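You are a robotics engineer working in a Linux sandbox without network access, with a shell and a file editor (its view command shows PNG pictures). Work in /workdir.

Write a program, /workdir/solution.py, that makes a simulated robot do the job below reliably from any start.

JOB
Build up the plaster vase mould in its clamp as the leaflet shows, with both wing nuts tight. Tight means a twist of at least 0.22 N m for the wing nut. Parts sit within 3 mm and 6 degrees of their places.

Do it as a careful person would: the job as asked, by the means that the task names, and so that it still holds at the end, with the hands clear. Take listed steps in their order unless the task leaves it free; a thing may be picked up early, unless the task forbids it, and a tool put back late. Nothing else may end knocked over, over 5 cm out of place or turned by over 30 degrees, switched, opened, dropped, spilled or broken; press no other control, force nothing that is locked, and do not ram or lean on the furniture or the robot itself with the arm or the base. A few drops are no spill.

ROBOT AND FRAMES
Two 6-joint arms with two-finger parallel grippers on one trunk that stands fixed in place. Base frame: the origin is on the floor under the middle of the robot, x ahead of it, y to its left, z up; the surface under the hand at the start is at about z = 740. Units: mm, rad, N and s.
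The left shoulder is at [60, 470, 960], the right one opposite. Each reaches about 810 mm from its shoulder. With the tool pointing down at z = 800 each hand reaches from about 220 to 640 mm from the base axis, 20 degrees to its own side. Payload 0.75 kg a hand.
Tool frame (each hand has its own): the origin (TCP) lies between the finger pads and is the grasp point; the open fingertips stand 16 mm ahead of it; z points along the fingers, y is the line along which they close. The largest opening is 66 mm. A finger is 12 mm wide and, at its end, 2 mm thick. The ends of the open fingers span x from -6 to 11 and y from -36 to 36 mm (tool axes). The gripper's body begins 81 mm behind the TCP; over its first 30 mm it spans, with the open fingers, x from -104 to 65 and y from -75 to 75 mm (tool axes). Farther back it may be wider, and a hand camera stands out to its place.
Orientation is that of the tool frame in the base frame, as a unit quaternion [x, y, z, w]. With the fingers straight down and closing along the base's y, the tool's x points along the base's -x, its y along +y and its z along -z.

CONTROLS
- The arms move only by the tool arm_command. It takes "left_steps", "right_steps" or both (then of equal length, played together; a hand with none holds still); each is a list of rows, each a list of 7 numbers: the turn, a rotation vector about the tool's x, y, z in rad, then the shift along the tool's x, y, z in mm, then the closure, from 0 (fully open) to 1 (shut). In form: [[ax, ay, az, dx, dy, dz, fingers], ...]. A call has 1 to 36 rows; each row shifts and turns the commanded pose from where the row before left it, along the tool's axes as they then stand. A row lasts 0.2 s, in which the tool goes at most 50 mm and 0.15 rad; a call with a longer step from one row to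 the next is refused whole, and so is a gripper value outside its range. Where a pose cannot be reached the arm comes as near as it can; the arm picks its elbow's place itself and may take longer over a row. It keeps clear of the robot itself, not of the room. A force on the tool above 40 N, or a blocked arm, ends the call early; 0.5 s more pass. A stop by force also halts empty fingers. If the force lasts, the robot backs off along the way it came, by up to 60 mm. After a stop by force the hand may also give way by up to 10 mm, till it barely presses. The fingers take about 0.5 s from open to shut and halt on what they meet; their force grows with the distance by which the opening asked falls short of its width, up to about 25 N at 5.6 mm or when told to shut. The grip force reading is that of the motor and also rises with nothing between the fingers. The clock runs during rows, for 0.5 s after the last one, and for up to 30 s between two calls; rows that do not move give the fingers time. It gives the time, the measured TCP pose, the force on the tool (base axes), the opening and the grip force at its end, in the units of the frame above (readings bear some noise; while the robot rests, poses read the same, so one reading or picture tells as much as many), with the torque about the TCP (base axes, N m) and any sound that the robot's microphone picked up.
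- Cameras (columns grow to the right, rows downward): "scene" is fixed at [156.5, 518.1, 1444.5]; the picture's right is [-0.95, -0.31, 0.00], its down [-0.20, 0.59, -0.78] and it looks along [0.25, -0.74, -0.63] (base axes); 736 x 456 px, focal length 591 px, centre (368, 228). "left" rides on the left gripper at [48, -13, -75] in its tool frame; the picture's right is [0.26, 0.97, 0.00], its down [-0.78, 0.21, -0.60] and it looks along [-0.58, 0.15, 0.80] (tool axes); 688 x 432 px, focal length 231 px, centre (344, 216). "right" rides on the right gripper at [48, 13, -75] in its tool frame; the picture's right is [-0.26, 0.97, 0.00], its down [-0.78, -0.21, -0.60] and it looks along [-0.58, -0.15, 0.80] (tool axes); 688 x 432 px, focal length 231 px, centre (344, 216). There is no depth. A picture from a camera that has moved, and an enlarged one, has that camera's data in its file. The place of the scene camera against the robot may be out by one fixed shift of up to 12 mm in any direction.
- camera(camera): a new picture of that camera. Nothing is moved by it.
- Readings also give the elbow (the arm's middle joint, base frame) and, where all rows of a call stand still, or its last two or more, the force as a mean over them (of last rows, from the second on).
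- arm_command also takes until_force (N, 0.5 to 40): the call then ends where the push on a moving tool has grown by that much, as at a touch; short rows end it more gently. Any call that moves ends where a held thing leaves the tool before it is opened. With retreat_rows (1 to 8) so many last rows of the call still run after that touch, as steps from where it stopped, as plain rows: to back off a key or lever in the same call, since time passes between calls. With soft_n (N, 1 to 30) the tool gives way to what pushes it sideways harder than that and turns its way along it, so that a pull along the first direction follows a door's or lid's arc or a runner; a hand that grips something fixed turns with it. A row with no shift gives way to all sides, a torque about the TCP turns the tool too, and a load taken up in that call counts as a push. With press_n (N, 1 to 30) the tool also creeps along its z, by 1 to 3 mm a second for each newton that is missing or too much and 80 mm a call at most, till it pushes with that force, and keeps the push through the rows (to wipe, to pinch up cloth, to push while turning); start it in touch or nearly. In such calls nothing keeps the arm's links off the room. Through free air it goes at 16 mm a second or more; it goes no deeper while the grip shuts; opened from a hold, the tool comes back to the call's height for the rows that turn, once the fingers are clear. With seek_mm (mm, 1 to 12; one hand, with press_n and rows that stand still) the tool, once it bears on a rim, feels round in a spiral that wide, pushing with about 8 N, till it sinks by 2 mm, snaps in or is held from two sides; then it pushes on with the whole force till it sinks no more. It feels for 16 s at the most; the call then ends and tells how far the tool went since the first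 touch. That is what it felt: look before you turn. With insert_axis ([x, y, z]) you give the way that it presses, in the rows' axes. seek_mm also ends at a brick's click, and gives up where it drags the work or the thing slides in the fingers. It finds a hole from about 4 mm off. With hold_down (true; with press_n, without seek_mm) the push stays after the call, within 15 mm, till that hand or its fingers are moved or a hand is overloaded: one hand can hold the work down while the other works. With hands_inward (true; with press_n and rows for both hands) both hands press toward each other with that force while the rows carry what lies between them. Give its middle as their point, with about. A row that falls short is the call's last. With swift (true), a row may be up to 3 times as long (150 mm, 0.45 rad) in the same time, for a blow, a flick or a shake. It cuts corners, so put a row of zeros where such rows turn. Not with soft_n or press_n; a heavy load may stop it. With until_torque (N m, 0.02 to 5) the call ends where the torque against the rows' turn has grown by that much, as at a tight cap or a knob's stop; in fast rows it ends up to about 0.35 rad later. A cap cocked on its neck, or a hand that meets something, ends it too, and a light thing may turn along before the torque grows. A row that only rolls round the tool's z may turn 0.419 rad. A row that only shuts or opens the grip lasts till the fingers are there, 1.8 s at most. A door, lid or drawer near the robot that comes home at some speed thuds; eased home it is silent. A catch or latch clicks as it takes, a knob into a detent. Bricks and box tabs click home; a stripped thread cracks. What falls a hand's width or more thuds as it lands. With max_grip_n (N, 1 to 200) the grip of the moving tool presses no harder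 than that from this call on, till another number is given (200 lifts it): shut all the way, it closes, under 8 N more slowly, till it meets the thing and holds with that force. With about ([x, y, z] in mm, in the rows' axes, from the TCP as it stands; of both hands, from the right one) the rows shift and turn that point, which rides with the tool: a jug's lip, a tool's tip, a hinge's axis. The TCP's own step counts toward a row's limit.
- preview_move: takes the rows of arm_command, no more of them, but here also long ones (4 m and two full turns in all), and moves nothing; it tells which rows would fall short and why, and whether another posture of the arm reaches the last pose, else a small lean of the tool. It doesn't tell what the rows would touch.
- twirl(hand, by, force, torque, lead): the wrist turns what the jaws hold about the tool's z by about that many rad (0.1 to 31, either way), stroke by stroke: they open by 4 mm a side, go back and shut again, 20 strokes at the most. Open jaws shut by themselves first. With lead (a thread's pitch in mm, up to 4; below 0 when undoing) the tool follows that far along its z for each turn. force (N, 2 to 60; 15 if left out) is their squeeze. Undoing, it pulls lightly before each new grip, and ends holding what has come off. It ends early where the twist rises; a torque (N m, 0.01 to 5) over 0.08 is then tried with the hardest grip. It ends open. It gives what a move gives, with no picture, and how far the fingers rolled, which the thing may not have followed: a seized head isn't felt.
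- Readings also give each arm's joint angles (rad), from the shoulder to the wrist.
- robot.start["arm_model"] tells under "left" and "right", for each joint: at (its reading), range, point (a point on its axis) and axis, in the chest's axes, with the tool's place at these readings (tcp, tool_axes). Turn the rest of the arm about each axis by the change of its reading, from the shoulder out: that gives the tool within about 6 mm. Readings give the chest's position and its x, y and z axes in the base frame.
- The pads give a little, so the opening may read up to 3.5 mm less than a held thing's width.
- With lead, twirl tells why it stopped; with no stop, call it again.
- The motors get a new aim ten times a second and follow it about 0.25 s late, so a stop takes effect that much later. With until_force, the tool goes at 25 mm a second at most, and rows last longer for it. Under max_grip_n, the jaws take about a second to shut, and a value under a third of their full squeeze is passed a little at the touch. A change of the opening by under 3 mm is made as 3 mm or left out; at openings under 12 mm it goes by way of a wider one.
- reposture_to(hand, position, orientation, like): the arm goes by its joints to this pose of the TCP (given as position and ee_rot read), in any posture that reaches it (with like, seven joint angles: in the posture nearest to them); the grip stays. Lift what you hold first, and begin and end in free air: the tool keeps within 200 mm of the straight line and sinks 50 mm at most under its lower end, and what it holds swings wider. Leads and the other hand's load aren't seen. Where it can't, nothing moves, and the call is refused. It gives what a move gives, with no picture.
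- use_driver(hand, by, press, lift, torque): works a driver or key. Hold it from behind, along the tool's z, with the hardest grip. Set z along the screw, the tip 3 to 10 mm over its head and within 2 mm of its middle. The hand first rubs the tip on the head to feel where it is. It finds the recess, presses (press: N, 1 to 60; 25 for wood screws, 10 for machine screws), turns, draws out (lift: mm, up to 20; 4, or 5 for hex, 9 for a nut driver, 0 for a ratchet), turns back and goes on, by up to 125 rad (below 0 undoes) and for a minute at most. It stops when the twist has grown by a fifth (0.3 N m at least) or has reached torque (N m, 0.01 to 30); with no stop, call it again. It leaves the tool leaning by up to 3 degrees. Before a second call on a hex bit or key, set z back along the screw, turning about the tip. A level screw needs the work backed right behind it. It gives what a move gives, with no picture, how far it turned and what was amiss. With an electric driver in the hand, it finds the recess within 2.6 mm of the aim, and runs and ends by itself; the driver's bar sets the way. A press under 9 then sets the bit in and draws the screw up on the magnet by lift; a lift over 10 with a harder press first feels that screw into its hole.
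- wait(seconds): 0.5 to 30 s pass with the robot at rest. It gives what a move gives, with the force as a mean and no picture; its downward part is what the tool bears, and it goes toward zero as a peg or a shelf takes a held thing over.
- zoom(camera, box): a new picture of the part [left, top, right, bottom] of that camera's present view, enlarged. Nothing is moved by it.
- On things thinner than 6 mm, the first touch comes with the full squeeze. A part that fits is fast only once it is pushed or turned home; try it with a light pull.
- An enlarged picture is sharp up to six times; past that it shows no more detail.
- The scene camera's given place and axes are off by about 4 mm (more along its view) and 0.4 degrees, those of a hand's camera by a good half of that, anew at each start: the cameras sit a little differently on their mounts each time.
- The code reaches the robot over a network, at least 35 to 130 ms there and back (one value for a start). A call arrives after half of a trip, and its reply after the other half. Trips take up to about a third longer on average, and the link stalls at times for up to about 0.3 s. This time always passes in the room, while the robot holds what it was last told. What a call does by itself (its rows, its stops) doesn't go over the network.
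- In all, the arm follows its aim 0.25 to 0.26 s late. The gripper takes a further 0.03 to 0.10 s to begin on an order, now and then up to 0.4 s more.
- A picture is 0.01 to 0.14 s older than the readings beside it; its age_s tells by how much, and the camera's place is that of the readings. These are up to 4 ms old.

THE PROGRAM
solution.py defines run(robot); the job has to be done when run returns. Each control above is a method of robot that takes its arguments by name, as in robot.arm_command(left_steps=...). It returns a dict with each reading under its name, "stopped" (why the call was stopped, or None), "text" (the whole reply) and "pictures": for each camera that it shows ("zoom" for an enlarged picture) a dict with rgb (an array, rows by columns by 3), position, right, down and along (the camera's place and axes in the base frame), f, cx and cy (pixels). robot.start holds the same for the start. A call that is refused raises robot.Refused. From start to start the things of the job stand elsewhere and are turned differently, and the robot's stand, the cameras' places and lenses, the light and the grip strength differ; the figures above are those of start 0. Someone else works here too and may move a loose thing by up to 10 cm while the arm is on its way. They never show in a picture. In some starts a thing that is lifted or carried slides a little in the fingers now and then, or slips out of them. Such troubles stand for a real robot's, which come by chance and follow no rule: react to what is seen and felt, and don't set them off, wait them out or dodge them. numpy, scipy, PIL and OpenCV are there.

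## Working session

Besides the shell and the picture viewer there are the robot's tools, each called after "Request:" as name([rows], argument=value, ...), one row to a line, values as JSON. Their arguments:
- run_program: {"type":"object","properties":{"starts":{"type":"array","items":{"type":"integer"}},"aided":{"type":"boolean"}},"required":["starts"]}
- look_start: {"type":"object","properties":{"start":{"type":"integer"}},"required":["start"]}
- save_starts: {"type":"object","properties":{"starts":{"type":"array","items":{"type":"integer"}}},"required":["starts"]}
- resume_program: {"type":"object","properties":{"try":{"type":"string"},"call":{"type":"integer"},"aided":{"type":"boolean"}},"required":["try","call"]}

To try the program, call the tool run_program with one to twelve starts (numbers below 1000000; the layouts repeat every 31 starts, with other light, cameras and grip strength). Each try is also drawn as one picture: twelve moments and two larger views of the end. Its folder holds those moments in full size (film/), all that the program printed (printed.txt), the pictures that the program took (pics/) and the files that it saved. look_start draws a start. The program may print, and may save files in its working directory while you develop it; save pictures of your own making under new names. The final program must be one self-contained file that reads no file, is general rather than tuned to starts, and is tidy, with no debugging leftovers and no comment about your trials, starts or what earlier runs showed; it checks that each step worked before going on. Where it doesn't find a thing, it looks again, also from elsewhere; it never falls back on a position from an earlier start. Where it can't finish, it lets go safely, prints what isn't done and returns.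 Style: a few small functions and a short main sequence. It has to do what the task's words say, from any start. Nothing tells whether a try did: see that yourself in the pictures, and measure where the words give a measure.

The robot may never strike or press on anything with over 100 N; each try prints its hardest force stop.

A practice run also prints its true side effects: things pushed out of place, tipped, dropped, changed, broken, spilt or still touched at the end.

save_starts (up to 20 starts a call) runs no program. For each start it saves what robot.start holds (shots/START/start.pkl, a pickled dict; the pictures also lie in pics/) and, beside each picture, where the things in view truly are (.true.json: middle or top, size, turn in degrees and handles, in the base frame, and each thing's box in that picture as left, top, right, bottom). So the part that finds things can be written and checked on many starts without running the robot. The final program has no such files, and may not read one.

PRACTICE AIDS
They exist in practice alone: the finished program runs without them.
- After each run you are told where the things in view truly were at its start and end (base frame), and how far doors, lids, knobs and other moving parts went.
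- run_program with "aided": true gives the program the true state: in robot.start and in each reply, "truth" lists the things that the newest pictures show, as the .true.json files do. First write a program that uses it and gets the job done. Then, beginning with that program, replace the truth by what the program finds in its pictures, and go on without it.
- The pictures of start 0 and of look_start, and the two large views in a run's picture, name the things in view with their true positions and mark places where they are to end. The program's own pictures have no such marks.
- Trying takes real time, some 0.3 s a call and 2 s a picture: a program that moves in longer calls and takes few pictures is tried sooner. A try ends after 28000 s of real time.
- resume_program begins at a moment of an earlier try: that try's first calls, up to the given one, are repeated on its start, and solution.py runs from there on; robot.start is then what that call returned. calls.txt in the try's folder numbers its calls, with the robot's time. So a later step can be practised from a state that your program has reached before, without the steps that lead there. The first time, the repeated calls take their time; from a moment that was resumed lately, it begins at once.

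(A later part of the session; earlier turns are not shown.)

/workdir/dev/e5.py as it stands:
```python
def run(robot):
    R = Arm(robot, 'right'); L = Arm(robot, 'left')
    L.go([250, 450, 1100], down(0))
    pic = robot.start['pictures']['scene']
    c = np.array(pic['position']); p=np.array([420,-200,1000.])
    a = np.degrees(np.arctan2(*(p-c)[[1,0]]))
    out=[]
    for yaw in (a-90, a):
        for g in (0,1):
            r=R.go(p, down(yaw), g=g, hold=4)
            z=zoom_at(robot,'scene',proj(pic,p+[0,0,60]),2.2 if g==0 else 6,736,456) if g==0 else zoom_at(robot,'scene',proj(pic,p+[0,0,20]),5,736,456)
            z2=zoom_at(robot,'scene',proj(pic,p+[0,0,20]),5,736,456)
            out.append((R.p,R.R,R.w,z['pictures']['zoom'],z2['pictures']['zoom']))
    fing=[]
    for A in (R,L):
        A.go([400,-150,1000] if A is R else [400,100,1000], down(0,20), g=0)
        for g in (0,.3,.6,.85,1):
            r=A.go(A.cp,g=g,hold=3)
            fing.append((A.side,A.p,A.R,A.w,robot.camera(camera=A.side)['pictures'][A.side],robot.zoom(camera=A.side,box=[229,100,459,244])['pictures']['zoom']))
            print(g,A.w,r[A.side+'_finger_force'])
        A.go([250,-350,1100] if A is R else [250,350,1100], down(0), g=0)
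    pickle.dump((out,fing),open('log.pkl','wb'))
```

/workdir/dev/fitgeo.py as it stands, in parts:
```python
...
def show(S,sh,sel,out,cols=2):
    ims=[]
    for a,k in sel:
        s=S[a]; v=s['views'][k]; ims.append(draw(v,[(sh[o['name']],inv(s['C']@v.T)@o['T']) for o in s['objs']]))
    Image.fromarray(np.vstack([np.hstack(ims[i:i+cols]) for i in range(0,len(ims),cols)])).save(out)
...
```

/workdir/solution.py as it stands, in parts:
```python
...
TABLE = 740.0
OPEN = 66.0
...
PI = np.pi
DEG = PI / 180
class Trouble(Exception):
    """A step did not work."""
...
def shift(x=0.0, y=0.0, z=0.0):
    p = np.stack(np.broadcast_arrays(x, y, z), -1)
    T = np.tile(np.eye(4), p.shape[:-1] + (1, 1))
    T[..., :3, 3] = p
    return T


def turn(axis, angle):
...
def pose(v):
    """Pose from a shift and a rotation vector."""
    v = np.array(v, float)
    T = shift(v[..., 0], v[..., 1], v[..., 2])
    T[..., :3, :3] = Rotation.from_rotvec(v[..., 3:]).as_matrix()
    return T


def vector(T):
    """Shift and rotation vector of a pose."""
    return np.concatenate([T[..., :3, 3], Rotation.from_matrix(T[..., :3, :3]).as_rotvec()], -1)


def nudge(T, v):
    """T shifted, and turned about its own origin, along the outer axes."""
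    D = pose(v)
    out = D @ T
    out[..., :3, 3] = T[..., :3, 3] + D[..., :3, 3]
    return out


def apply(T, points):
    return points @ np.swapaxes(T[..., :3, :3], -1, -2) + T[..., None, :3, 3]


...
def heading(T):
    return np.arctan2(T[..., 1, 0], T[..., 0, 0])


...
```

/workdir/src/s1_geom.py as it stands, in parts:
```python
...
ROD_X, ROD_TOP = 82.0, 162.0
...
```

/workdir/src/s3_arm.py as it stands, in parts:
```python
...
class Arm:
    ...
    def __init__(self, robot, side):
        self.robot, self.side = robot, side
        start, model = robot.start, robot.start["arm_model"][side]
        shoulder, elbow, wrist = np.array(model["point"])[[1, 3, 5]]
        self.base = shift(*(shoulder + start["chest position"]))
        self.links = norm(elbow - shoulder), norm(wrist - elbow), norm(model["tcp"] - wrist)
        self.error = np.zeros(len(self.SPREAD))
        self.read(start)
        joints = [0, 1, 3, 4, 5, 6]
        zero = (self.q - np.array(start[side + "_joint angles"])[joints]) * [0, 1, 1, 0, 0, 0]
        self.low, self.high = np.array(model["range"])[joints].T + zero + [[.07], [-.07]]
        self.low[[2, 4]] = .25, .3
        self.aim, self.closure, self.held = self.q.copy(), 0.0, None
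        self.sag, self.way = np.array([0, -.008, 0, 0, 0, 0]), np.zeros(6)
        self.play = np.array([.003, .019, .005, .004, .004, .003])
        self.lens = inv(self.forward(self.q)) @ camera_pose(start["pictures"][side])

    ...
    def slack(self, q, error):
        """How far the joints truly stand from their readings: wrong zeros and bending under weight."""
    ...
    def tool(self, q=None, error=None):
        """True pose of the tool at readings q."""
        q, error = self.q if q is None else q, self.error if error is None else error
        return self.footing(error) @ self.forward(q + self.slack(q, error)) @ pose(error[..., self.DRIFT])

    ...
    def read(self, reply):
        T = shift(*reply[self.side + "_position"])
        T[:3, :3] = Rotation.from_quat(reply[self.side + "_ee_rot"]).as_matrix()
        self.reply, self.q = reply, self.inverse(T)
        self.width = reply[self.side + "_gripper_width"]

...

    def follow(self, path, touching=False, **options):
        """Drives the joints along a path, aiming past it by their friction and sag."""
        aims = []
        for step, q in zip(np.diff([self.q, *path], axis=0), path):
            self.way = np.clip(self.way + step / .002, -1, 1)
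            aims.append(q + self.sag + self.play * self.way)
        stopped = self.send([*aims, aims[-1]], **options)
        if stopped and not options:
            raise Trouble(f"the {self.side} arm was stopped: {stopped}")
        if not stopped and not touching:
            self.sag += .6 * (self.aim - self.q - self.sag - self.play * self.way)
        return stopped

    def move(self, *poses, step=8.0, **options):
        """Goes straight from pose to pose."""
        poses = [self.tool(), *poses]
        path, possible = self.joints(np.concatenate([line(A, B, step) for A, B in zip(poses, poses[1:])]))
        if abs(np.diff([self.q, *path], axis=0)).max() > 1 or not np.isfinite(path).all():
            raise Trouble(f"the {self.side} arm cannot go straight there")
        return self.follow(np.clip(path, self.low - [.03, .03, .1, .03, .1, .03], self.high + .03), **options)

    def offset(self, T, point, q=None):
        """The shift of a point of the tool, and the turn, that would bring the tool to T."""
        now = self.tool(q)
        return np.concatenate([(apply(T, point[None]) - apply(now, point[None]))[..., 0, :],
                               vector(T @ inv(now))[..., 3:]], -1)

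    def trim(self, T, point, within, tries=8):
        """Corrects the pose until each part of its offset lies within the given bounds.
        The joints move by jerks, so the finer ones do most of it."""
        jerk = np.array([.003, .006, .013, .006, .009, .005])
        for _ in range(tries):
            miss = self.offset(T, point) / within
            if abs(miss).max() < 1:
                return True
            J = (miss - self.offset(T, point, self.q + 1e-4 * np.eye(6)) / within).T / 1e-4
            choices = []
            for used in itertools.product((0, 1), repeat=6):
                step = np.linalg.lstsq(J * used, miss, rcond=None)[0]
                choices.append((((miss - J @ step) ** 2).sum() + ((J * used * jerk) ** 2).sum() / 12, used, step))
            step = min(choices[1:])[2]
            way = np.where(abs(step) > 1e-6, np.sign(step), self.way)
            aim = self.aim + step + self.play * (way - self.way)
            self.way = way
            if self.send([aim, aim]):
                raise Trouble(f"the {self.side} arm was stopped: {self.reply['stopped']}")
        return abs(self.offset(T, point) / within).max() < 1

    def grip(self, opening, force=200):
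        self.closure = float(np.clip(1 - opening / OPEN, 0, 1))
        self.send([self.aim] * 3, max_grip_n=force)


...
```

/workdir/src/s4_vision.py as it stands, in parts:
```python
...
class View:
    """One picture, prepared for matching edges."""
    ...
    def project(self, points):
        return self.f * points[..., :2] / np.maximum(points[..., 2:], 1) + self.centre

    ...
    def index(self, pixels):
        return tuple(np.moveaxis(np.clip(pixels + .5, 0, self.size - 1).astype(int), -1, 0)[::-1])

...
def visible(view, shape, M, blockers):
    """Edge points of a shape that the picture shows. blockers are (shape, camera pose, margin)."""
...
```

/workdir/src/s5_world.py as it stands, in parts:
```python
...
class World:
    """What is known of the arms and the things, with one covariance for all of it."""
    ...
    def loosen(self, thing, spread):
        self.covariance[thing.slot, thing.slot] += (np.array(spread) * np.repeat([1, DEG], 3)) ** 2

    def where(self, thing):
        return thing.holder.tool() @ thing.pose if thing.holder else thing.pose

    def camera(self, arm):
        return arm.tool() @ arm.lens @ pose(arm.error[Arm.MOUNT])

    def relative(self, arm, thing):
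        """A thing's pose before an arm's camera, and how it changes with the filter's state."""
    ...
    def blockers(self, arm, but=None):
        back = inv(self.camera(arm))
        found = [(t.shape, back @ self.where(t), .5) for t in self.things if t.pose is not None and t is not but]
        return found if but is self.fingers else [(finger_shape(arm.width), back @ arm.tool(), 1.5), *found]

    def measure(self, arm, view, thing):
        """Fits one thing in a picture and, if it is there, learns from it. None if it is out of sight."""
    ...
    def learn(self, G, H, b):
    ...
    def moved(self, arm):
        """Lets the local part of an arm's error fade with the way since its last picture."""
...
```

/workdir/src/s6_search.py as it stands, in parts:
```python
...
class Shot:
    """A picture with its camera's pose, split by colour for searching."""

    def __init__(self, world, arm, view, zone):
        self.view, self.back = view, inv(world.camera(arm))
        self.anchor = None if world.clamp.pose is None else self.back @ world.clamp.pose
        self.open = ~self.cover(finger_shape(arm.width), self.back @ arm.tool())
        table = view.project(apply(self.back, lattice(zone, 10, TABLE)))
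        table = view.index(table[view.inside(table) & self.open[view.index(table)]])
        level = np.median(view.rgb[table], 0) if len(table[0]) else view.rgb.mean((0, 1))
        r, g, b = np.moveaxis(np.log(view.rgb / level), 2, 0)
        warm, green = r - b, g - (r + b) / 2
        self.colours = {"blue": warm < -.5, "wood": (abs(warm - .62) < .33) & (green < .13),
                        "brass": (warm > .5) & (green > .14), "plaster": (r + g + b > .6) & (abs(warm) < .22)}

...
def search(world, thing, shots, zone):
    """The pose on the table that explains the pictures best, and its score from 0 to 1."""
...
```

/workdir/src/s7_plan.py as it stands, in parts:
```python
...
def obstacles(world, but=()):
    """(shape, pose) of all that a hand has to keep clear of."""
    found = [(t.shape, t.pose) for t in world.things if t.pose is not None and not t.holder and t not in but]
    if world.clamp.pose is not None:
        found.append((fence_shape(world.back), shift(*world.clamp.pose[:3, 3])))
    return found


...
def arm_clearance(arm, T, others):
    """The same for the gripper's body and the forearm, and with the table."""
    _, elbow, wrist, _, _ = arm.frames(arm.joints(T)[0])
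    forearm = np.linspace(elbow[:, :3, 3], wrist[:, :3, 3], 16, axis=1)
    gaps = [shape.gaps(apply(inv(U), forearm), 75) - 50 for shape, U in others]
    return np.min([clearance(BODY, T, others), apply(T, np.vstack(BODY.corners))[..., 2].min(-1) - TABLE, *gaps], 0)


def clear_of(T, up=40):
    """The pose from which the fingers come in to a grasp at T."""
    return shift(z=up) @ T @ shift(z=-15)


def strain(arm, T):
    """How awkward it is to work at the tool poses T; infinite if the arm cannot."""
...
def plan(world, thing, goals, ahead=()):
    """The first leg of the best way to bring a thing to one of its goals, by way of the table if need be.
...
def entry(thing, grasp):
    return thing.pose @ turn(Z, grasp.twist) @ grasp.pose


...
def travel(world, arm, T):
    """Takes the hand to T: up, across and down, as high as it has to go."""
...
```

```bash
cd /workdir; cat > src/s8_skills.py <<'E'

# ---------------------------------------------------------------- looking

def look(world, arm):
    """Takes a picture with an arm's camera and learns from it. Returns which things were there."""
    arm.view = View(world.robot.camera(camera=arm.side)["pictures"][arm.side])
    world.moved(arm)
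    return world.see(arm, arm.view)


def park(world, arm):
    T = shift(230, 400 * arm.sign, 1080) @ turn(Y, PI)
    if norm((arm.tool() - T)[:3, 3]) > 70:
        travel(world, arm, T)


def call_up(world, arm):
    """Gets the other arm out of this one's way."""
    park(world, world.arms[arm is world.arms[0]])


def view_from(world, arm, point, yaw, distance=370):
    """Points the camera at a place on the table, leaning as far as the reach demands."""
    eye = arm.lens[:3, 3] + distance * np.array([-.2, .05 * arm.sign, .98])
    T = shift(*point, TABLE) @ turn(Z, yaw) @ turn(Y, PI - np.arange(-5, 36, 5) * DEG) @ shift(*-eye)
    cost = strain(arm, T) + (25 - arm_clearance(arm, T, obstacles(world)))
    if cost.min() > 20:
        return False
    call_up(world, arm)
    travel(world, arm, T[cost.argmin()])
    return True


def bench(world):
    """The part of the table on which things may lie."""
    return world.clamp.pose[:2, 3] + [[-260, -330], [200, 330]]


def find_clamp(world):
    zone = np.array([[300, -300], [700, 250]])
    for y, arm in itertools.product((-30, -130, 70), world.arms):
        if view_from(world, arm, (470, y), -45 * DEG * arm.sign, 400):
            look(world, arm)
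            T, score = search(world, world.clamp, [Shot(world, arm, zone)], zone)
            world.put(world.clamp, T @ turn(Z, PI * (np.sin(heading(T)) < 0)), [40, 40, .1, .05, .05, 10])
            world.learn(world.relative(arm, world.clamp)[1], np.diag(np.array([6, 6, 1e3, 9, 9, .04]) ** -2.), np.zeros(6))
            if world.measure(arm, arm.view, world.clamp) and world.clamp.support > .65:
                return
            world.clamp.pose = None
    raise Trouble("the clamp was not found")


def locate(world, thing, shots):
    """Searches pictures for a thing; it stays as it was thought to be if they do not show it."""
    before, thing.pose = thing.pose, None
    T, score = search(world, thing, shots, bench(world))
    thing.pose = before
    if score > .32:
        world.put(thing, T, [4, 4, .2, .2, .2, 4])
    return score > .32


def survey(world, turned=0.0):
    """Looks over the table from both sides and searches for the things that are lost."""
    shots = []
    for arm in world.arms:
        for x, y, yaw in ((0, 0, -45), (-140, 190, 0), (90, 190, 0), (-20, 200, -60)):
            if view_from(world, arm, world.clamp.pose[:2, 3] + [x, y * arm.sign], yaw * DEG * arm.sign + turned):
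                look(world, arm)
                shots.append(Shot(world, arm, bench(world)))
    for thing in world.things:
        if thing.pose is None and locate(world, thing, shots):
            x, y, z = (apply(thing.pose, thing.shape.wire) - world.clamp.pose[:3, 3]).T
            world.back = int(np.max((x - z / 2 + 10)[abs(y + 50) < 215], initial=world.back))


# --------------------------------------------------------------- handling

TIPS = np.array([3.15, 0, 12])


def find_again(world, arm, thing):
    """Checks a loose thing's pose from close by; someone may have moved it."""
    world.loosen(thing, [1.5, 1.5, 0, 0, 0, 1.5])
    if look(world, arm)[thing] and thing.support > .6:
        return
    if not locate(world, thing, [Shot(world, arm, bench(world))]):
        thing.pose = None
    raise Trouble(f"the {thing.name} is not where it was")


def pick(world, arm, thing, grasp):
    call_up(world, arm)
    arm.grip(OPEN)
    travel(world, arm, clear_of(entry(thing, grasp)))
    find_again(world, arm, thing)
    arm.closure = 1 - grasp.opening / OPEN
    arm.move(clear_of(entry(thing, grasp), 15))
    find_again(world, arm, thing)
    T = entry(thing, grasp)
    arm.move(clear_of(T, 0), T @ shift(z=-10))
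    arm.trim(T @ shift(z=-10), TIPS, [1.5, 1.5, 3, .04, .04, .04])
    arm.move(T, step=4)
    arm.trim(T, TIPS, [1.2, 1.2, 1.2, .04, .04, .04], 3)
    held = inv(arm.tool()) @ thing.pose @ turn(Z, grasp.twist)
    arm.grip(0)
    if not -6 < arm.width - grasp.width < 4 + grasp.cost:
        let_go(arm, grasp.opening)
        raise Trouble(f"the fingers missed the {thing.name}")
    arm.held, thing.placed = thing, False
    world.put(thing, held, [1.5, 1.5, 1.5, 3, 3, 3 + 2 * grasp.cost * (not grasp.final)], arm)
    arm.move(shift(z=35) @ arm.tool(), step=6)
    check_hold(world, arm)


def check_hold(world, arm, slide=.5):
    """Measures how the held thing sits in the fingers; it may have slid."""
    thing = arm.held
    for spread in (slide, 4):
        world.loosen(thing, [spread] * 3 + [1.5 * spread] * 3)
        if look(world, arm)[thing]:
            return
    raise Trouble(f"the {thing.name} does not show in the fingers")


def let_go(arm, opening):
    """Opens the fingers and backs out."""
    arm.held = None
    arm.grip(min(opening, OPEN))
    T = arm.tool()
    arm.move(clear_of(T, 0), clear_of(T), step=6)


def release(world, arm, T, spread):
    """Leaves the held thing at about T, and tells whether it shows there afterwards."""
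    thing = arm.held
    world.put(thing, T, spread)
    let_go(arm, arm.width + 12)
    return look(world, arm)[thing]


def set_down(world, arm, grasp, spot):
    """Puts the held thing on the table."""
    thing = arm.held
    askew = heading(spot @ grasp.pose @ thing.pose @ inv(spot))
    spot = inv(world.clamp.pose) @ nudge(spot, [0, 0, 0, 0, 0, askew])
    travel(world, arm, shift(z=30) @ world.clamp.pose @ spot @ inv(thing.pose))
    check_hold(world, arm)
    T = world.clamp.pose @ spot @ inv(thing.pose)
    arm.move(shift(z=8) @ T)
    arm.trim(shift(z=8) @ T, TIPS, [4, 4, 3, .02, .02, .06], 3)
    arm.move(shift(z=-2) @ T, step=3, touching=True)
    if not release(world, arm, world.clamp.pose @ spot, [3, 3, .2, .2, .2, 5]):
        find_again(world, arm, thing)


Seat = collections.namedtuple("Seat", "on places rim slack aside")


def insert(world, arm, seat, place):
    """Lowers the held thing into its seat. seat.rim above it, it has to be within seat.slack."""
    thing = arm.held

    def target(up, aside=1.0):
        return shift(z=up) @ seat.on() @ place @ shift(y=aside * seat.aside) @ inv(thing.pose)

    travel(world, arm, target(seat.rim + 22, 4))
    check_hold(world, arm)
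    arm.move(target(seat.rim + 10, 2))
    check_hold(world, arm)
    for attempt in range(4):
        arm.move(target(seat.rim + 4), step=3)
        for _ in range(3):
            arm.trim(target(seat.rim + 4), thing.pose[:3, 3], [seat.slack] * 2 + [2, .015, .015, .012])
            check_hold(world, arm, .2)
            if abs(arm.offset(target(seat.rim + 4), thing.pose[:3, 3])[:2]).max() < 1.4 * seat.slack:
                break
        arm.move(target(-3), step=2.5, touching=True)
        if -arm.offset(target(0), thing.pose[:3, 3])[2] > 1.5:
            arm.move(*(shift(2 * np.cos(a), 2 * np.sin(a)) @ target(-4) for a in np.arange(12) * PI / 3), target(-4), touching=True)
        check_hold(world, arm)
        if -arm.offset(target(0), thing.pose[:3, 3])[2] < 2:
            break
        arm.move(target(seat.rim + 10))
    else:
        raise Trouble(f"the {thing.name} does not go into its place")
    if seat.aside:
        arm.move(target(-1, 0), step=1, touching=True)
        arm.trim(target(0, 0), thing.pose[:3, 3], [1, 1, 9, .1, .1, .03], 4)


def relay(world, thing, seat, ahead=()):
    """Brings a thing into a hand that can take it to its seat. Returns that arm and the place to go for.
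    If other parts are to go in first, only moves it to where it can be had afterwards."""
    while True:
        arm, grasp, T, final = plan(world, thing, seat.on() @ seat.places, ahead)
        place = inv(seat.on()) @ T
        pick(world, arm, thing, grasp)
        if final:
            return arm, place
        set_down(world, arm, grasp, seat.on() @ place)
        if ahead:
            return None


def fit_part(world, thing, seat):
    arm, place = relay(world, thing, seat)
    insert(world, arm, seat, place)
    release(world, arm, world.where(thing), [1.5, 1.5, 1.5, 1.5, 1.5, 2])
    thing.placed = True
E
cat > src/s9_main.py <<'E'

# ------------------------------------------------------------------- job

def upright(world, *things):
    """A frame on the table with the clamp's axes, under the middle of some things."""
    return lambda: shift(*np.mean([t.pose[:2, 3] for t in things], 0) - world.clamp.pose[:2, 3]) @ world.clamp.pose


def steps(world):
    def places(z, count, x=0, first=0):
        return shift(x, 0, z) @ turn(Z, first + np.arange(count) * 2 * PI / count)

    far, near = sorted(world.halves, key=lambda t: -t.pose[0, 3])
    right, left = sorted(world.nuts, key=lambda t: t.pose[1, 3])
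    clamp, foot, mould = upright(world, world.clamp), upright(world, world.foot), upright(world, far, near)
    return [(world.foot, Seat(clamp, places(18, 2), 8, .8, 0)),
            (far, Seat(foot, places(36, 1, first=PI), 10, .8, 4)),
            (near, Seat(foot, places(36, 1), 10, .8, 4)),
            (world.band, Seat(mould, places(80.5, 2), 36, 1, 0)),
            (world.collar, Seat(mould, places(111, 24), 5, .7, 0)),
            (world.bar, Seat(clamp, places(140, 2), 22, .5, 0)),
            (right, Seat(clamp, places(159, 24, -ROD_X), 3, .5, 0)),
            (left, Seat(clamp, places(159, 24, ROD_X), 3, .5, 0))]
E
python3 - <<'E'
s=open('/workdir/src/s3_arm.py').read()
s=s.replace("self.robot, self.side = robot, side\n","self.robot, self.side, self.sign, self.view = robot, side, 1 if side == \"left\" else -1, None\n")
s=s.replace("self.offset(T, point) / within\n","self.offset(T, point) / within\n")
open('/workdir/src/s3_arm.py','w').write(s)
s=open('/workdir/src/s6_search.py').read()
s=s.replace("def __init__(self, world, arm, view, zone):\n        self.view, self.back = view, inv(world.camera(arm))","def __init__(self, world, arm, zone):\n        view = self.view = arm.view\n        self.back = inv(world.camera(arm))")
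open('/workdir/src/s6_search.py','w').write(s)
E
cat > dev/harness.py <<'E'

# ======================= development harness =======================
import pickle, time, os, sys, traceback
np.set_printoptions(precision=1, suppress=True, linewidth=220)
class Dbg: calls = 0; pics = 0; t0 = time.time(); f = None; truth = None; world = None
def log(*a):
    if Dbg.f is None: Dbg.f = open('log.txt', 'w')
    print('%3d' % Dbg.calls, *a, file=Dbg.f, flush=True)
class Spy:
    def __init__(s, robot): s.r = robot; s.start = robot.start; s.Refused = robot.Refused
    def __getattr__(s, name):
        f = getattr(s.r, name)
        def g(**k):
            Dbg.calls += 1
            r = f(**k)
            if r.get('truth'): Dbg.truth = r['truth']
            if r.get('stopped'): log('STOPPED', name, r['stopped'])
            for l in r['text'].split('\n'):
                if 'sound' in l or 'heard' in l or 'short' in l or name in ('twirl',) and not l.startswith(('left', 'right', 'chest', 'clock')): log('TEXT', l[:200])
            return r
        return g
def fmt(v): return np.array2string(np.r_[v[:3], np.array(v[3:]) / DEG], separator=' ')
def overlay(w, arm, scale=1):
    v = arm.view; im = cv2.resize(np.uint8((v.rgb - 4).clip(0, 255)), None, fx=scale, fy=scale)
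    for t in w.things:
        if t.pose is None or t.holder not in (None, arm): continue
        M = w.relative(arm, t)[0]; i = visible(v, t.shape, M, w.blockers(arm, t))
        for u in (v.project(apply(M, t.shape.points[i])) + .5) * scale - .5: cv2.circle(im, (int(u[0] * 8), int(u[1] * 8)), 4, (255, 0, 0), -1, cv2.LINE_AA, 3)
    return im
_look = look
def look(world, arm):
    before = arm.tool(); hb = arm.held.pose.copy() if arm.held else None
    state = pickle.dumps(snapshot(world))
    seen = _look(world, arm)
    os.makedirs('ov', exist_ok=True); cv2.imwrite('ov/%03d.jpg' % Dbg.calls, overlay(world, arm)[..., ::-1]); open('ov/%03d.pkl' % Dbg.calls, 'wb').write(state)
    log('look', arm.side[0], ' '.join('%s%s%d' % (t.name[:2], '' if s else '!', 100 * t.support) for t, s in seen.items() if s is not None), 'dtool', fmt(arm.offset(before, TIPS)),
        '' if hb is None else 'dheld' + fmt(vector(inv(hb) @ arm.held.pose)))
    return seen
def snapshot(w):
    return dict(arms=[{k: (v if k != 'held' or v is None else w.things.index(v)) for k, v in a.__dict__.items() if k not in ('robot', 'view', 'reply')} for a in w.arms],
                things=[{k: (v if k != 'holder' or v is None else w.arms.index(v)) for k, v in t.__dict__.items() if k not in ('shape', 'rests')} for t in w.things],
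                cov=w.covariance, last=[w.last[a] for a in w.arms], back=w.back, calls=Dbg.calls)
def restore(w, s):
    for a, d in zip(w.arms, s['arms']):
        a.__dict__.update(d); a.held = None if d['held'] is None else w.things[d['held']]
    for t, d in zip(w.things, s['things']):
        t.__dict__.update(d); t.holder = None if d['holder'] is None else w.arms[d['holder']]
    w.covariance, w.back, Dbg.calls = s['cov'], s['back'], s['calls']; w.last = dict(zip(w.arms, s['last']))
def traced(name, show=lambda *a, **k: '', after=lambda r, *a, **k: None, owner=None):
    f = getattr(owner, name) if owner else globals()[name]
    def g(*a, **k):
        s = show(*a, **k)
        if s is not None: log(name.upper(), s, 't%d' % (time.time() - Dbg.t0))
        r = f(*a, **k); s = after(r, *a, **k)
        if s is not None: log(' ', name, s)
        return r
    if owner: setattr(owner, name, g)
    else: globals()[name] = g
def rel(w, t): return fmt(np.r_[(inv(w.clamp.pose) @ w.where(t))[:3, 3], vector(inv(w.clamp.pose) @ w.where(t))[3:]])
none = lambda *a, **k: None
traced('pick', lambda w, a, t, g: '%s %s w%g lean %d tw %d at %s' % (a.side, t.name, g.width, np.arccos(-entry(t, g)[2, 2]) / DEG, g.twist / DEG, rel(w, t)), lambda r, w, a, t, g: 'in hand vs plan ' + fmt(vector(g.pose @ t.pose)))
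traced('set_down'); traced('insert', after=lambda r, w, a, *_: rel(w, a.held)); traced('survey'); traced('find_clamp')
traced('travel', none, lambda r, w, a, T: fmt(a.offset(T, TIPS)))
traced('locate', none, lambda r, w, t, s: '%s %s %s' % (t.name, r, rel(w, t) if r else ''))
traced('search', none, lambda r, w, t, *a: '%s %.2f' % (t.name, r[1]))
traced('release', none, lambda r, w, a, *_: ' '.join(t.name[:2] + rel(w, t) for t in w.things[1:] if t.pose is not None and norm((t.pose - w.clamp.pose)[:2, 3]) < 90))
traced('move', none, lambda r, a, *P, **k: '%s miss %s F %s' % ('touch' if k.get('touching') else '', fmt(a.offset(P[-1], a.held.pose[:3, 3] if a.held else TIPS)), np.array(a.reply[a.side + '_force'])), Arm)
traced('trim', none, lambda r, a, T, p, *_: '%s %s' % (r, fmt(a.offset(T, p))), Arm)
traced('grip', none, lambda r, a, o, *_, **k: '%g -> %.1f %.1fN' % (o, a.width, a.reply[a.side + '_finger_force']), Arm)
def save(w):
    pickle.dump(snapshot(w), open('state%03d.pkl' % Dbg.calls, 'wb')); log('SAVED', Dbg.calls)
E
cat > dev/x1.py <<'E'
def run(robot):
    w = World(Spy(robot))
    try:
        find_clamp(w); survey(w); save(w)
        for thing, seat in steps(w)[:6]:
            for attempt in range(3):
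                try:
                    if thing.pose is None: survey(w)
                    fit_part(w, thing, seat); break
                except Trouble as t:
                    log('TROUBLE', t); print(t)
                    if any(a.held for a in w.arms): raise
            save(w)
    except Exception:
        log(traceback.format_exc()); print(traceback.format_exc()[-300:])
E
cat > build.sh <<'E'
#!/bin/bash
cd /workdir; cat src/s[0-9]*.py "$@" > solution.py; python3 -c "import ast;ast.parse(open('solution.py').read())"; python3 -m pyflakes solution.py 2>/dev/null | head; wc -l solution.py
E
chmod +x build.sh; ./build.sh dev/harness.py dev/x1.py
```

```text
1272 solution.py
```

Request:
run_program(starts=[9,11], aided=true)

```text
start 9: the program ran to its end; ended at 442 s after 184 calls; force stops 3, the hardest at 60 N; side effects: mould band is still touched; picture: runs/010_start9/film.png
truly, at the start (base frame, mm): plaster foot piece middle [509.0, -202.0, 754.0], turned 83.0 degrees; plaster mould half middle [515.0, 197.0, 780.0], turned -39.0 degrees; plaster mould half middle [524.0, 287.0, 780.0], turned 3.0 degrees; mould band middle [301.0, -195.0, 748.0], turned 69.0 degrees; plaster pouring collar middle [360.0, 208.0, 754.0], turned -23.0 degrees; clamp bar middle [266.0, 0.0, 747.0], turned -92.0 degrees; wing nut middle [331.0, 129.0, 748.0], turned 4.0 degrees; wing nut middle [335.0, 282.0, 748.0], turned 126.0 degrees; drilled post middle [495.0, 400.0, 838.0], turned -90.0 degrees; firing rod middle [355.0, 361.0, 763.0], turned 0.0 degrees; firing rod middle [355.0, 401.0, 763.0], turned 0.0 degrees; firing rod middle [355.0, 441.0, 763.0], turned 0.0 degrees; rod rest middle [400.0, 400.0, 753.0], turned -90.0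 degrees; mould leaflet middle [698.0, -27.0, 873.0], turned -90.0 degrees; square foot middle [420.0, 560.0, 759.0], turned -90.0 degrees; carton leaflet middle [711.0, 410.0, 873.0], turned 90.0 degrees
truly, at the end (base frame, mm): plaster foot piece middle [510.0, -202.0, 754.0], turned 82.0 degrees; plaster mould half middle [488.0, -199.0, 798.0], turned 81.0 degrees; plaster mould half middle [536.0, -202.0, 802.0], turned -86.0 degrees; mould band middle [513.0, -203.0, 869.0], turned -91.0 degrees; plaster pouring collar middle [360.0, 208.0, 754.0], turned -23.0 degrees; clamp bar middle [266.0, 0.0, 747.0], turned -92.0 degrees; wing nut middle [331.0, 129.0, 748.0], turned 4.0 degrees; wing nut middle [335.0, 282.0, 748.0], turned 126.0 degrees; mould leaflet middle [698.0, -27.0, 873.0], turned -90.0 degrees; firing rod middle [355.0, 401.0, 763.0], turned 0.0 degrees; firing rod middle [355.0, 361.0, 763.0], turned 0.0 degrees; firing rod middle [355.0, 441.0, 763.0], turned 0.0 degrees; drilled post middle [495.0, 400.0, 838.0], turned -90.0 degrees; rod rest middle [400.0, 400.0, 753.0], turned -90.0 degrees; square foot middle [420.0, 560.0, 759.0], turned -90.0 degrees
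truly, parts that move: slab roller bed slides from 0 (shut) to 480 (open) mm: 0 at the start, 0 to 0 on the way, 0 at the end
the right arm was stopped: stopped in row 5 (right hand): the force on the tool passed its limit at 50 N (the readings are from after the stop); the commanded pose is now the measured one
the right arm was stopped: stopped in row 5 (right hand): the force on the tool passed its limit at 55 N (the readings are from after the stop); the commanded pose is now the measured one
the right arm was stopped: stopped in row 5 (right hand): the force on the tool passed its limit at 60 N (the readings are from after the stop); the commanded pose is now the measured one
the band does not go into its place
 arm, seat, place)
    ~~~~~~^^^^^^^^^^^^^^^^^^^^^^^^^
  File "solution.py", line 1240, in g
    r = f(*a, **k); s = after(r, *a, **k)
  File "solution.py", line 1139, in insert
    raise Trouble(f"the {thing.name} does not go into its place")
<run_path>.Trouble: the band does not go into its place

start 11: the program ran to its end; ended at 204 s after 78 calls; force stops 0; side effects: mould half is still touched; picture: runs/010_start11/film.png
truly, at the start (base frame, mm): plaster foot piece middle [500.0, -226.0, 754.0], turned -127.0 degrees; plaster mould half middle [444.0, 186.0, 780.0], turned -54.0 degrees; plaster mould half middle [535.0, -44.0, 780.0], turned 76.0 degrees; mould band middle [343.0, -219.0, 748.0], turned 94.0 degrees; plaster pouring collar middle [306.0, 157.0, 754.0], turned 11.0 degrees; clamp bar middle [255.0, -26.0, 747.0], turned -84.0 degrees; wing nut middle [302.0, 229.0, 748.0], turned 74.0 degrees; wing nut middle [244.0, -253.0, 748.0], turned -103.0 degrees; drilled post middle [495.0, 350.0, 838.0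], turned -90.0 degrees; firing rod middle [355.0, 311.0, 763.0], turned 0.0 degrees; firing rod middle [355.0, 351.0, 763.0], turned 0.0 degrees; rod rest middle [400.0, 350.0, 753.0], turned -90.0 degrees; firing rod middle [355.0, 391.0, 763.0], turned 0.0 degrees; mould leaflet middle [689.0, -85.0, 873.0], turned -90.0 degrees; square foot middle [420.0, 510.0, 759.0], turned -90.0 degrees; carton leaflet middle [711.0, 360.0, 873.0], turned 90.0 degrees
truly, at the end (base frame, mm): plaster foot piece middle [440.0, -29.0, 772.0], turned -90.0 degrees; plaster mould half middle [444.0, 186.0, 780.0], turned -54.0 degrees; plaster mould half middle [452.0, -231.0, 810.0], turned -144.0 degrees; mould band middle [343.0, -219.0, 748.0], turned 94.0 degrees; plaster pouring collar middle [306.0, 157.0, 754.0], turned 11.0 degrees; clamp bar middle [255.0, -26.0, 747.0], turned -84.0 degrees; wing nut middle [302.0, 229.0, 748.0], turned 74.0 degrees; wing nut middle [244.0, -253.0, 748.0], turned -103.0 degrees; mould leaflet middle [689.0, -85.0, 873.0], turned -90.0 degrees; firing rod middle [355.0, 391.0, 763.0], turned 0.0 degrees; firing rod middle [355.0, 351.0, 763.0], turned 0.0 degrees; firing rod middle [355.0, 311.0, 763.0], turned 0.0 degrees; drilled post middle [495.0, 350.0, 838.0], turned -90.0 degrees; rod rest middle [400.0, 350.0, 753.0], turned -90.0 degrees; square foot middle [420.0, 510.0, 759.0], turned -90.0 degrees
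the mould half is not where it was
the right arm does not reach
rget(seat.rim + 22, 4))
    ~~~~~~^^^^^^^^^^^^^^^^^^^^^^^^^^^^^^^^^^^^^^
  File "solution.py", line 1240, in g
    r = f(*a, **k); s = after(r, *a, **k)
  File "solution.py", line 929, in travel
    raise Trouble(f"the {arm.side} arm does not reach")
<run_path>.Trouble: the right arm does not reach
```

```bash
cd /workdir; cut -c1-200 runs/010_start11/log.txt | head -120
```

```text
  0 FIND_CLAMP  t0
  1   travel [ 3.6 -1.2 -3.7  0.8  1.1  0.2]
  2   travel [-0.4  1.8 -0.6  0.2 -0.   0.3]
  3 look r fi100 dtool [ 0.  0.  0. -0.  0.  0.] 
  3   search clamp 0.49
  3 SURVEY  t14
  4   travel [ 0.7 -0.8 -0.2 -0.1 -0.2 -0.3]
  5 look r fi100 cl93 dtool [-7.4 -0.6  1.8  0.1  0.1  2. ] 
  6   travel [-0.6 -0.4 -4.3 -0.6  0.5  0.1]
  7 look r fi100 cl94 dtool [ 0.8 -2.1  3.1  0.2 -0.3 -0.3] 
  8   travel [ 2.6  1.3  4.8  0.4 -0.8  0.2]
  9 look r fi100 cl96 dtool [ 1.3 -2.2  1.2 -0.1  0.3 -0.2] 
 10   travel [-1.7 -0.4 -1.5 -0.6  0.4  0.1]
 11 look r fi98 cl98 dtool [ 0.3  1.4 -1.1  0.4  0.2  0. ] 
 12   travel [ 0.5  0.8 -4.1 -0.9  1.1 -0.1]
 14   travel [ 0.2  1.7 10.7 -1.1 -0.3 -0.2]
 15 look l fi100 cl87 dtool [-2.8  0.7 -2.3  0.4  0.2  0.8] 
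 16   travel [ 0.6  0.9 -2.   0.1  0.1  0.1]
 17 look l fi98 cl94 dtool [-3.9  3.7  0.1  0.2 -0.3  0.4] 
 18   travel [-1.  -0.5  5.  -0.3 -0.5  0.2]
 19 look l fi99 cl85 dtool [ 1.4 -0.7  0.6  0.   0.1  0.1] 
 20   travel [-0.   0.6 -1.8 -0.1  0.1 -0.2]
 21 look l fi99 cl96 dtool [ 0.1  0.  -1.7 -0.1 -0.1 -0.1] 
 21   search bar 0.80
 21   locate bar True [   3.8  184.9   -0.    -0.    -0.  -174. ]
 21   search band 0.62
 21   locate band True [-188.7   96.6    0.    -0.    -0.  -176.6]
 21   search foot piece 0.55
 21   locate foot piece True [-196.3  -60.2    0.     0.     0.   142.4]
 21   search mould half 0.47
 21   locate mould half True [ -18.8 -112.3    0.    -0.     0.   -14.2]
 21   search mould half 0.41
 21   locate mould half True [ 205.4    9.9   -0.    -0.    -0.  -144.3]
 21   search collar 0.65
 21   locate collar True [ 186.6  133.8   -0.    -0.    -0.  -169.1]
 21   search wing nut 0.52
 21   locate wing nut True [-225.8  185.9    8.5   14.8  119.8  119.8]
 21   search wing nut 0.47
 21   locate wing nut True [262.2 147.5   8.4  89.3 -12.8 -12.8]
 21 SAVED 21
 21 PICK right foot piece w36 lean 7 tw 0 at [-196.3  -60.2    0.     0.     0.   142.4] t104
 22   travel [ 1.7 -0.5 -2.5  1.1  1.1  0.2]
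 23   grip 66 -> 65.9 0.1N
 25   travel [ 3.8 -4.6  7.   0.5 -0.6 -0.4]
 26 look r fi99 cl99 fo77 mo98 dtool [-0.4 -0.8 -0.2 -0.   0.4 -0. ] 
 27   move  miss [ 2.6 -0.3  4.2  0.6 -0.6 -0.4] F [2.  1.3 3.1]
 28 look r fi100 cl93 fo79 dtool [-0.1  0.3 -0.4 -0.   0.1  0.1] 
 29   move  miss [ 0.4 -0.9  0.3  0.   0.1 -0.1] F [0.9 1.1 2. ]
 29   trim True [ 0.4 -0.9  0.3  0.   0.1 -0.1]
 30   move  miss [ 2.2  0.3  1.1  0.3 -0.5 -0. ] F [-6.9 -2.   3.9]
 32   trim True [ 0.1  0.3  0.9 -0.2 -0.3  0.2]
 33   grip 0 -> 35.1 26.9N
 34   move  miss [ 2.   2.5  6.8  0.1 -0.5  0.2] F [ 0.3 -0.7 -6.5]
 35 look r cl93 fo79 mo97 dtool [ 0.2  0.1 -0.7 -0.   0.1 -0. ] dheld[ 0.2  0.3 -0.4  0.1  0.  -0.1]
 35   pick in hand vs plan [-0.1  0.4  0.5  0.4  0.1  0.1]
 35 INSERT  t162
 37   travel [-0.4 -1.5 -1.7 -0.1  0.2 -0.1]
 38 look r cl93 fo79 mo98 dtool [-1.2  0.9  1.1 -0.3 -0.3 -0.2] dheld[ 0.   0.  -0.1 -0.1 -0.1 -0. ]
 39   move  miss [-1.4  0.3 -0.8  0.4  0.2  0.1] F [1.9 1.5 0.3]
 40 look r cl94 fo79 mo98 dtool [-0.2  0.1  0.1  0.  -0.  -0.1] dheld[-0.  -0.   0.  -0.1  0.   0. ]
 41   move  miss [ 0.6  0.4  1.7  0.2 -0.1 -0. ] F [2.  2.5 0. ]
 41   trim True [ 0.6  0.4  1.7  0.2 -0.1 -0. ]
 42 look r cl94 fo80 mo97 dtool [ 0.3  0.   1.   0.  -0.   0. ] dheld[ 0.  0. -0. -0.  0.  0.]
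 43   move touch miss [ 0.5 -0.9 -2.4 -0.2  0.1 -0.2] F [0.7 0.7 3.9]
 44 look r cl94 fo75 mo98 dtool [-0.3  0.1 -1.1 -0.   0.1  0. ] dheld[ 0.1  0.1 -0.2  0.4 -0.2 -0. ]
 44   insert [   0.7    0.1   18.3    0.1   -0.9 -179.8]
 45   grip 47.1 -> 47.0 0.0N
 46   move  miss [ 0.6 -0.3  2.2  0.2 -0.6 -0.1] F [-0.6 -0.2 -3.8]
 47 look r fi99 cl96 fo74 mo98 co66 dtool [-0.2  0.1 -0.2  0.2 -0.  -0. ] 
 47   release fo[   0.7    0.3   18.4    0.6    0.1 -179.8]
 47 SAVED 47
 47 PICK right mould half w28 lean 20 tw 0 at [ -18.6 -112.8    0.3   -0.4    0.1  -14. ] t195
 48   grip 66 -> 65.9 0.1N
 50   travel [-0.5  1.  -3.8 -0.5  0.5  0.4]
 51 look r fi100 cl95 ba97 ba98 fo78 mo96 co84 dtool [-1.5 -0.1  0.3 -0.2  0.   0.2] 
 52   move  miss [ 2.3 -0.9 -0.  -0.  -0.4  0.2] F [-9.1 -6.9  0.7]
 53 look r fi100 cl94 ba97 ba100 fo74 mo100 co68 dtool [-0.1  0.1  0.3 -0.  -0.   0. ] 
 54   move  miss [-0.8 -0.9 -1.7 -0.1 -0.1  0.1] F [-8.9 -7.3  0.8]
 54   trim True [-0.8 -0.9 -1.7 -0.1 -0.1  0.1]
 55   move  miss [-2.4 -1.6 -4.5 -0.5  0.9  0.1] F [1.  0.6 2.1]
 56   trim True [ 0.8  0.3  0.9  0.2 -0.1 -0.1]
 57   grip 0 -> 31.3 26.5N
 58   move  miss [ 3.5  5.  15.   1.2 -0.9 -0.1] F [ 5.4  4.1 -6.4]
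 59 look r cl95 ba97 ba100 fo72 mo58 dtool [-0.3  0.  -0.5  0.1 -0.   0. ] dheld[ 0.7  0.4  0.2 -0.6  0.6  3.5]
 59   pick in hand vs plan [ 1.5 -0.3  1.2 -0.7  0.4  3.5]
 59 SET_DOWN  t225
 61   travel [-1.6 -0.1 -5.5 -0.8  0.4  0.4]
 62 look r ba100 ba93 mo50 dtool [-0.8  1.2  0.1 -0.4  0.1 -0.1] dheld[ 0.4  0.3  0.4  0.6 -0.1  1.4]
 63   move  miss [ 1.2 -0.2 -2.2 -0.1 -0.1  0. ] F [-8.  -6.5  2.3]
 63   trim True [ 1.1  0.  -2.1 -0.1 -0.1  0. ]
 64   move touch miss [ -0.1  -1.2 -12.    0.    0.4  -0.2] F [-7.7 -4.4 18.2]
 65   grip 38.7 -> 38.9 0.9N
 66   move  miss [ 0.1 -1.5  0.6 -0.1  0.2 -0.5] F [ 1.7  0.6 -4.1]
 67 look r fi99 cl100 ba98 ba95 mo!27 dtool [-0.1  0.2 -0.9 -0.   0.2 -0. ] 
 67   release fo[   0.7    0.2   18.6    0.2    0.3 -179.9]
 68 look r fi99 cl100 ba98 ba97 mo!32 dtool [ 0.1  0.1 -0.4 -0.   0.1  0. ] 
 68   search mould half 0.54
 68   locate mould half True [-187.9   -2.8    0.2    0.     0.1  126.4]
 68 TROUBLE the mould half is not where it was
 68 PICK right mould half w28 lean 9 tw 0 at [-187.9   -2.8    0.2    0.     0.1  126.4] t261
 69   grip 66 -> 65.6 0.1N
 70   travel [-2.  -0.7 -3.7 -0.1  0.2 -0.2]
 71 look r fi100 cl97 ba100 fo82 mo98 dtool [-0.1 -0.9  0.9  0.1 -0.5 -0.1] 
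 72   move  miss [ 0.2 -0.7 -2.1 -0.1  0.1 -0.4] F [2.3 0.5 3.5]
 73 look r fi100 cl95 ba97 fo88 mo96 dtool [-0.3 -0.6  0.1  0.2 -0.   0. ] 
 74   move  miss [ 0.6  0.2 -0.2  0.   0.   0.2] F [0.1 0.7 2.4]
 74   trim True [ 0.6  0.2 -0.2  0.   0.   0.2]
 75   move  miss [ 1.1  0.5  0.5  0.2 -0.1  0.3] F [-5.8 -3.3  1.6]
 75   trim True [ 1.1  0.5  0.5  0.2 -0.1  0.3]
 76   grip 0 -> 26.2 27.2N
 77   move  miss [ 2.3  1.4  5.8  0.3 -0.6 -0.1] F [ 0.1 -0.1 -7.8]
 78 look r cl97 ba95 fo91 mo85 dtool [-0.2 -0.3 -0.5  0.  -0.1 -0. ] dheld[-0.3 -1.  -0.4  0.9  0.3  0.1]
 78   pick in hand vs plan [-1.7 -0.8  0.1  0.8  0.6  0.3]
 78 INSERT  t285
 78 TROUBLE the right arm does not reach
 78 Traceback (most recent call last):
  File "solution.py", line 1266, in run
    fit_part(w, thing, seat); break
    ~~~~~~~~^^^^^^^^^^^^^^^^
  File "solution.py", line 1161, in fit_part
```

```bash
cd /workdir; cut -c1-170 runs/010_start9/log.txt | sed -n '30,140p'
```

```text
 21   search mould half 0.42
 21   locate mould half True [ 163.3  -64.8   -0.     0.     0.  -128.9]
 21   search mould half 0.41
 21   locate mould half True [249.7 -85.3  -0.    0.    0.  -87.5]
 21   search collar 0.62
 21   locate collar True [188.   80.    0.    0.    0.  -75.8]
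 21   search wing nut 0.59
 21   locate wing nut True [118.8 110.6   8.5  72.4 -64.3 -64.3]
 21   search wing nut 0.51
 21   locate wing nut True [257.1 114.4   8.5  87.1  26.5  26.5]
 21 SAVED 21
 21 PICK right foot piece w36 lean 27 tw 0 at [-222.   -69.8   -0.     0.    -0.   172.9] t105
 22   travel [ 3.2 -0.7 -2.3  0.5  0.9  0.2]
 23   grip 66 -> 66.0 0.0N
 25 STOPPED arm_command stopped in row 5 (right hand): the force on the tool passed its limit at 50 N (the readings are from after the stop); the commanded pose is now th
 25 TROUBLE the right arm was stopped: stopped in row 5 (right hand): the force on the tool passed its limit at 50 N (the readings are from after the stop); the commanded
 25 PICK right foot piece w36 lean 27 tw 0 at [-222.   -69.8   -0.     0.    -0.   172.9] t149
 26   grip 66 -> 66.0 0.1N
 27 STOPPED arm_command stopped in row 5 (right hand): the force on the tool passed its limit at 55 N (the readings are from after the stop); the commanded pose is now th
 27 TROUBLE the right arm was stopped: stopped in row 5 (right hand): the force on the tool passed its limit at 55 N (the readings are from after the stop); the commanded
 27 PICK right foot piece w36 lean 27 tw 0 at [-222.   -69.8   -0.     0.    -0.   172.9] t153
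 28   grip 66 -> 66.0 0.2N
 29 STOPPED arm_command stopped in row 5 (right hand): the force on the tool passed its limit at 60 N (the readings are from after the stop); the commanded pose is now th
 29 TROUBLE the right arm was stopped: stopped in row 5 (right hand): the force on the tool passed its limit at 60 N (the readings are from after the stop); the commanded
 29 SAVED 29
 29 PICK left mould half w28 lean 15 tw 0 at [249.7 -85.3  -0.    0.    0.  -87.5] t157
 31   travel [ 1.7  4.5 -0.4 -0.5  0.5  0.6]
 32   grip 66 -> 66.0 0.0N
 34   travel [ 2.8  1.2 12.7 -0.8 -1.1  0.7]
 35 look l fi99 mo95 mo96 dtool [ 0.3 -1.4  1.1  0.6  0.4 -0.1] 
 36   move  miss [ 2.6 -0.6  6.1 -0.5 -0.7  0.2] F [-1.   1.8  2.5]
 37 look l fi100 mo94 mo97 dtool [ 0.   0.  -0.1 -0.   0.   0. ] 
 38   move  miss [-0.1 -0.2  1.1  0.1 -0.3 -0.3] F [-3.3  0.6  2. ]
 38   trim True [-0.1 -0.2  1.1  0.1 -0.3 -0.3]
 39   move  miss [ 1.1 -1.5  2.9 -0.1 -0.4 -0.3] F [-6.   2.3  2. ]
 42   trim False [ 0.6  0.9 -1.8  0.6 -0.2 -0.5]
 43   grip 0 -> 26.2 26.0N
 44   move  miss [ 3.1 -1.3  4.9 -0.2 -0.6 -0. ] F [-0.7  0.1 -7.4]
 45 look l mo94 mo90 dtool [-0.2 -0.1  0.1 -0.1  0.1  0. ] dheld[ 2.  -2.1  0.7  0.3 -0.5  1.8]
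 45   pick in hand vs plan [ 2.8 -0.5 -1.3  0.8 -0.8  1.3]
 45 SET_DOWN  t194
 47   travel [-2.5  1.5 -2.9  0.7  0.4  0.1]
 48 look l cl90 mo93 mo95 co90 wi94 dtool [ 1.2 -1.1  0.3  0.4 -0.3  0.3] dheld[ 0.3 -0.  -0.1 -0.  -0.2  0. ]
 49   move  miss [ 0.  -0.5 -0.6 -0.2  0.1  0.2] F [0.2 1.  1.2]
 49   trim True [ 0.1 -0.4 -0.6 -0.2  0.1  0.2]
 50   move touch miss [-0.7  1.4 -4.9  0.1  0.1  0.3] F [-1.9  2.  15.2]
 51   grip 38.2 -> 38.2 0.0N
 52   move  miss [ 0.9  0.9 -1.9  0.5  0.1 -0.2] F [ 0.3  0.3 -4.3]
 53 look l fi100 cl91 mo97 co70 wi91 wi88 dtool [ 0.8 -0.2  1.9 -0.1  0.4 -0. ] 
 53   release 
 53 PICK right mould half w28 lean 19 tw 0 at [132.3 199.3   0.3   0.3   0.1 -28.9] t225
 55   travel [ 1.2  0.8 -4.   0.8  1.   0.1]
 56   grip 66 -> 66.0 0.1N
 58   travel [ 6.  -1.1 13.7  1.   1.5  0. ]
 59 look r fi100 cl97 ba100 mo95 co84 wi93 wi80 dtool [-1.8 -0.5 -1.2 -0.  -0.3 -0.1] 
 60   move  miss [ 3.5  2.  11.9  1.3  0.5 -0.1] F [ 3.4 18.3 -1.6]
 61 look r fi99 cl97 ba100 mo93 wi96 wi93 dtool [ 0.1  0.  -0.1 -0.1 -0.1 -0. ] 
 62   move  miss [ 0.   0.5 -0.6 -0.1 -0.1  0.1] F [ -4.3 -15.3   1.7]
 62   trim True [ 0.   0.5 -0.6 -0.1 -0.1  0.1]
 63   move  miss [-0.8 -0.3 -1.9 -0.3  0.1  0.1] F [ -3.6 -10.6   2.6]
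 64   trim True [-0.6 -0.8  0.7 -0.1 -0.4 -0. ]
 65   grip 0 -> 27.4 26.0N
 66   move  miss [ 1.5  6.7 15.9  1.7 -0.4 -0.2] F [-0.8 -0.1 -7.4]
 67 look r cl98 ba100 mo91 wi95 dtool [ 0.2  0.1 -0.1 -0.1  0.   0.1] dheld[ 3.  -1.5  0.1 -0.1 -0.4  3.8]
 67   pick in hand vs plan [ 2.1 -1.8  1.  -0.5 -0.5  3.7]
 67 INSERT  t265
 69   travel [-1.6 -3.  -6.5 -2.2  0.5 -0. ]
 70 look r ba97 fo87 mo94 dtool [-0.4 -0.5 -1.5  0.1  0.  -0. ] dheld[ 0.1 -0.1  0.  -0.  -0.1 -0. ]
 71   move  miss [ 2.2 -2.4  3.7 -0.3 -0.7 -0.1] F [17.2 11.8 -2.8]
 72 look r ba98 fo100 mo95 dtool [-0.3  0.2  0.7  0.   0.  -0. ] dheld[-0.  0. -0.  0. -0. -0.]
 73   move  miss [ 0.4 -0.9  0.8 -0.2  0.  -0.1] F [ 8.3  4.9 -4.7]
 75   trim True [ 0.2  0.1 -0.8  0.1  0.1  0.2]
 76 look r ba99 fo100 mo94 dtool [ 0.1 -0.   0.4  0.1  0.  -0. ] dheld[ 0.  -0.  -0.  -0.  -0.1 -0. ]
 77   move touch miss [-1.5 -1.7 -3.7 -0.1  0.   0.2] F [-2.4 -2.2 -0.3]
 78 look r ba97 fo94 mo96 dtool [ 0.2 -0.   0.   0.  -0.  -0. ] dheld[ 0.1 -0.1 -0.  -0.  -0.   0. ]
 79   move touch miss [-0.7 -2.2  0.1 -0.2 -0.1  0.2] F [15.7 10.2 -4.2]
 80   trim True [ 0.9 -0.7  0.8  0.  -0.8 -0.3]
 80   insert [-221.3  -68.    34.9   -0.     1.2 -179.7]
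 81   grip 39.4 -> 39.4 0.1N
 82   move  miss [ -1.1  -2.5 -17.6  -0.8   1.1   0.1] F [-14.4  -8.7  -1.8]
 83 look r fi100 ba97 fo80 mo56 dtool [ 3.2 -0.7 -0.1 -0.1 -0.   0.2] 
 83   release 
 83 SAVED 83
 83 PICK left mould half w28 lean 0 tw 0 at [ 163.4  -61.9   -0.     0.2    0.1 -129.4] t318
 85   travel [ 2.4  3.8 -2.  -0.7  1.   0.3]
 86   grip 66 -> 66.0 0.0N
 88   travel [ 1.1  1.8  6.8 -0.7 -0.6  0.5]
 89 look l fi100 cl91 mo99 dtool [ 0.4  1.6  0.6 -0.6  0.3  0.2] 
 90   move  miss [ 0.7 -0.8  4.1 -0.1 -0.2  0.1] F [ 1.3 -1.6  3.2]
 91 look l fi99 cl88 mo92 dtool [-0.2 -0.  -0.  -0.1  0.1  0. ] 
 92   move  miss [ 0.1  0.6  1.9 -0.1 -0.5 -0. ] F [-2.3  0.9  2.4]
 92   trim True [ 0.1  0.6  1.9 -0.1 -0.5 -0. ]
 93   move  miss [-1.4  0.1  0.4  0.3  0.2 -0.1] F [ 2.  -1.1  2.3]
 96   trim False [ 0.1  0.1  1.5  0.4 -0.3  0.2]
 97   grip 0 -> 27.1 25.3N
 98   move  miss [ 4.2 -2.7  8.1 -0.6 -1.  -0.1] F [ 0.1  0.3 -6.8]
 99 look l cl88 mo89 dtool [ 0.  -0.4 -0.3  0.1 -0.   0. ] dheld[ 0.8 -2.4  0.4 -0.9  0.2  1.4]
 99   pick in hand vs plan [ 0.8 -1.8  1.7 -0.4  0.3  1.7]
 99 SET_DOWN  t365
101   travel [ 0.5 -0.6 -1.8  0.6  0.7  0.3]
102 look l cl91 ba97 mo87 wi95 dtool [-0.2 -0.5 -1.3  0.3 -0.  -0.1] dheld[-0.  -0.1  0.1 -0.1 -0.   0.1]
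103   move  miss [-0.9 -1.6 -1.6  0.   0.2  0.1] F [-0.7 -0.2  0.4]
103   trim True [-0.7 -1.7 -1.5  0.   0.2  0.1]
104   move touch miss [-1.4 -0.1 -4.7  0.2  0.1  0.2] F [-0.9  5.4 14.4]
105   grip 39.1 -> 39.1 0.0N
106   move  miss [-0.3 -0.5 -3.1  0.1 -0.1  0.1] F [ 1.2  0.  -4.8]
107 look l fi100 cl93 ba100 mo98 wi88 wi94 dtool [ 0.7 -0.   1.2  0.1  0.4 -0.1] 
107   release 
107 PICK right mould half w28 lean 24 tw 0 at [134.1 199.9   1.    0.3   0.2 -28.4] t402
109   travel [ 0.6  0.8 -4.   0.7  1.   0.1]
110   grip 66 -> 66.0 0.1N
```

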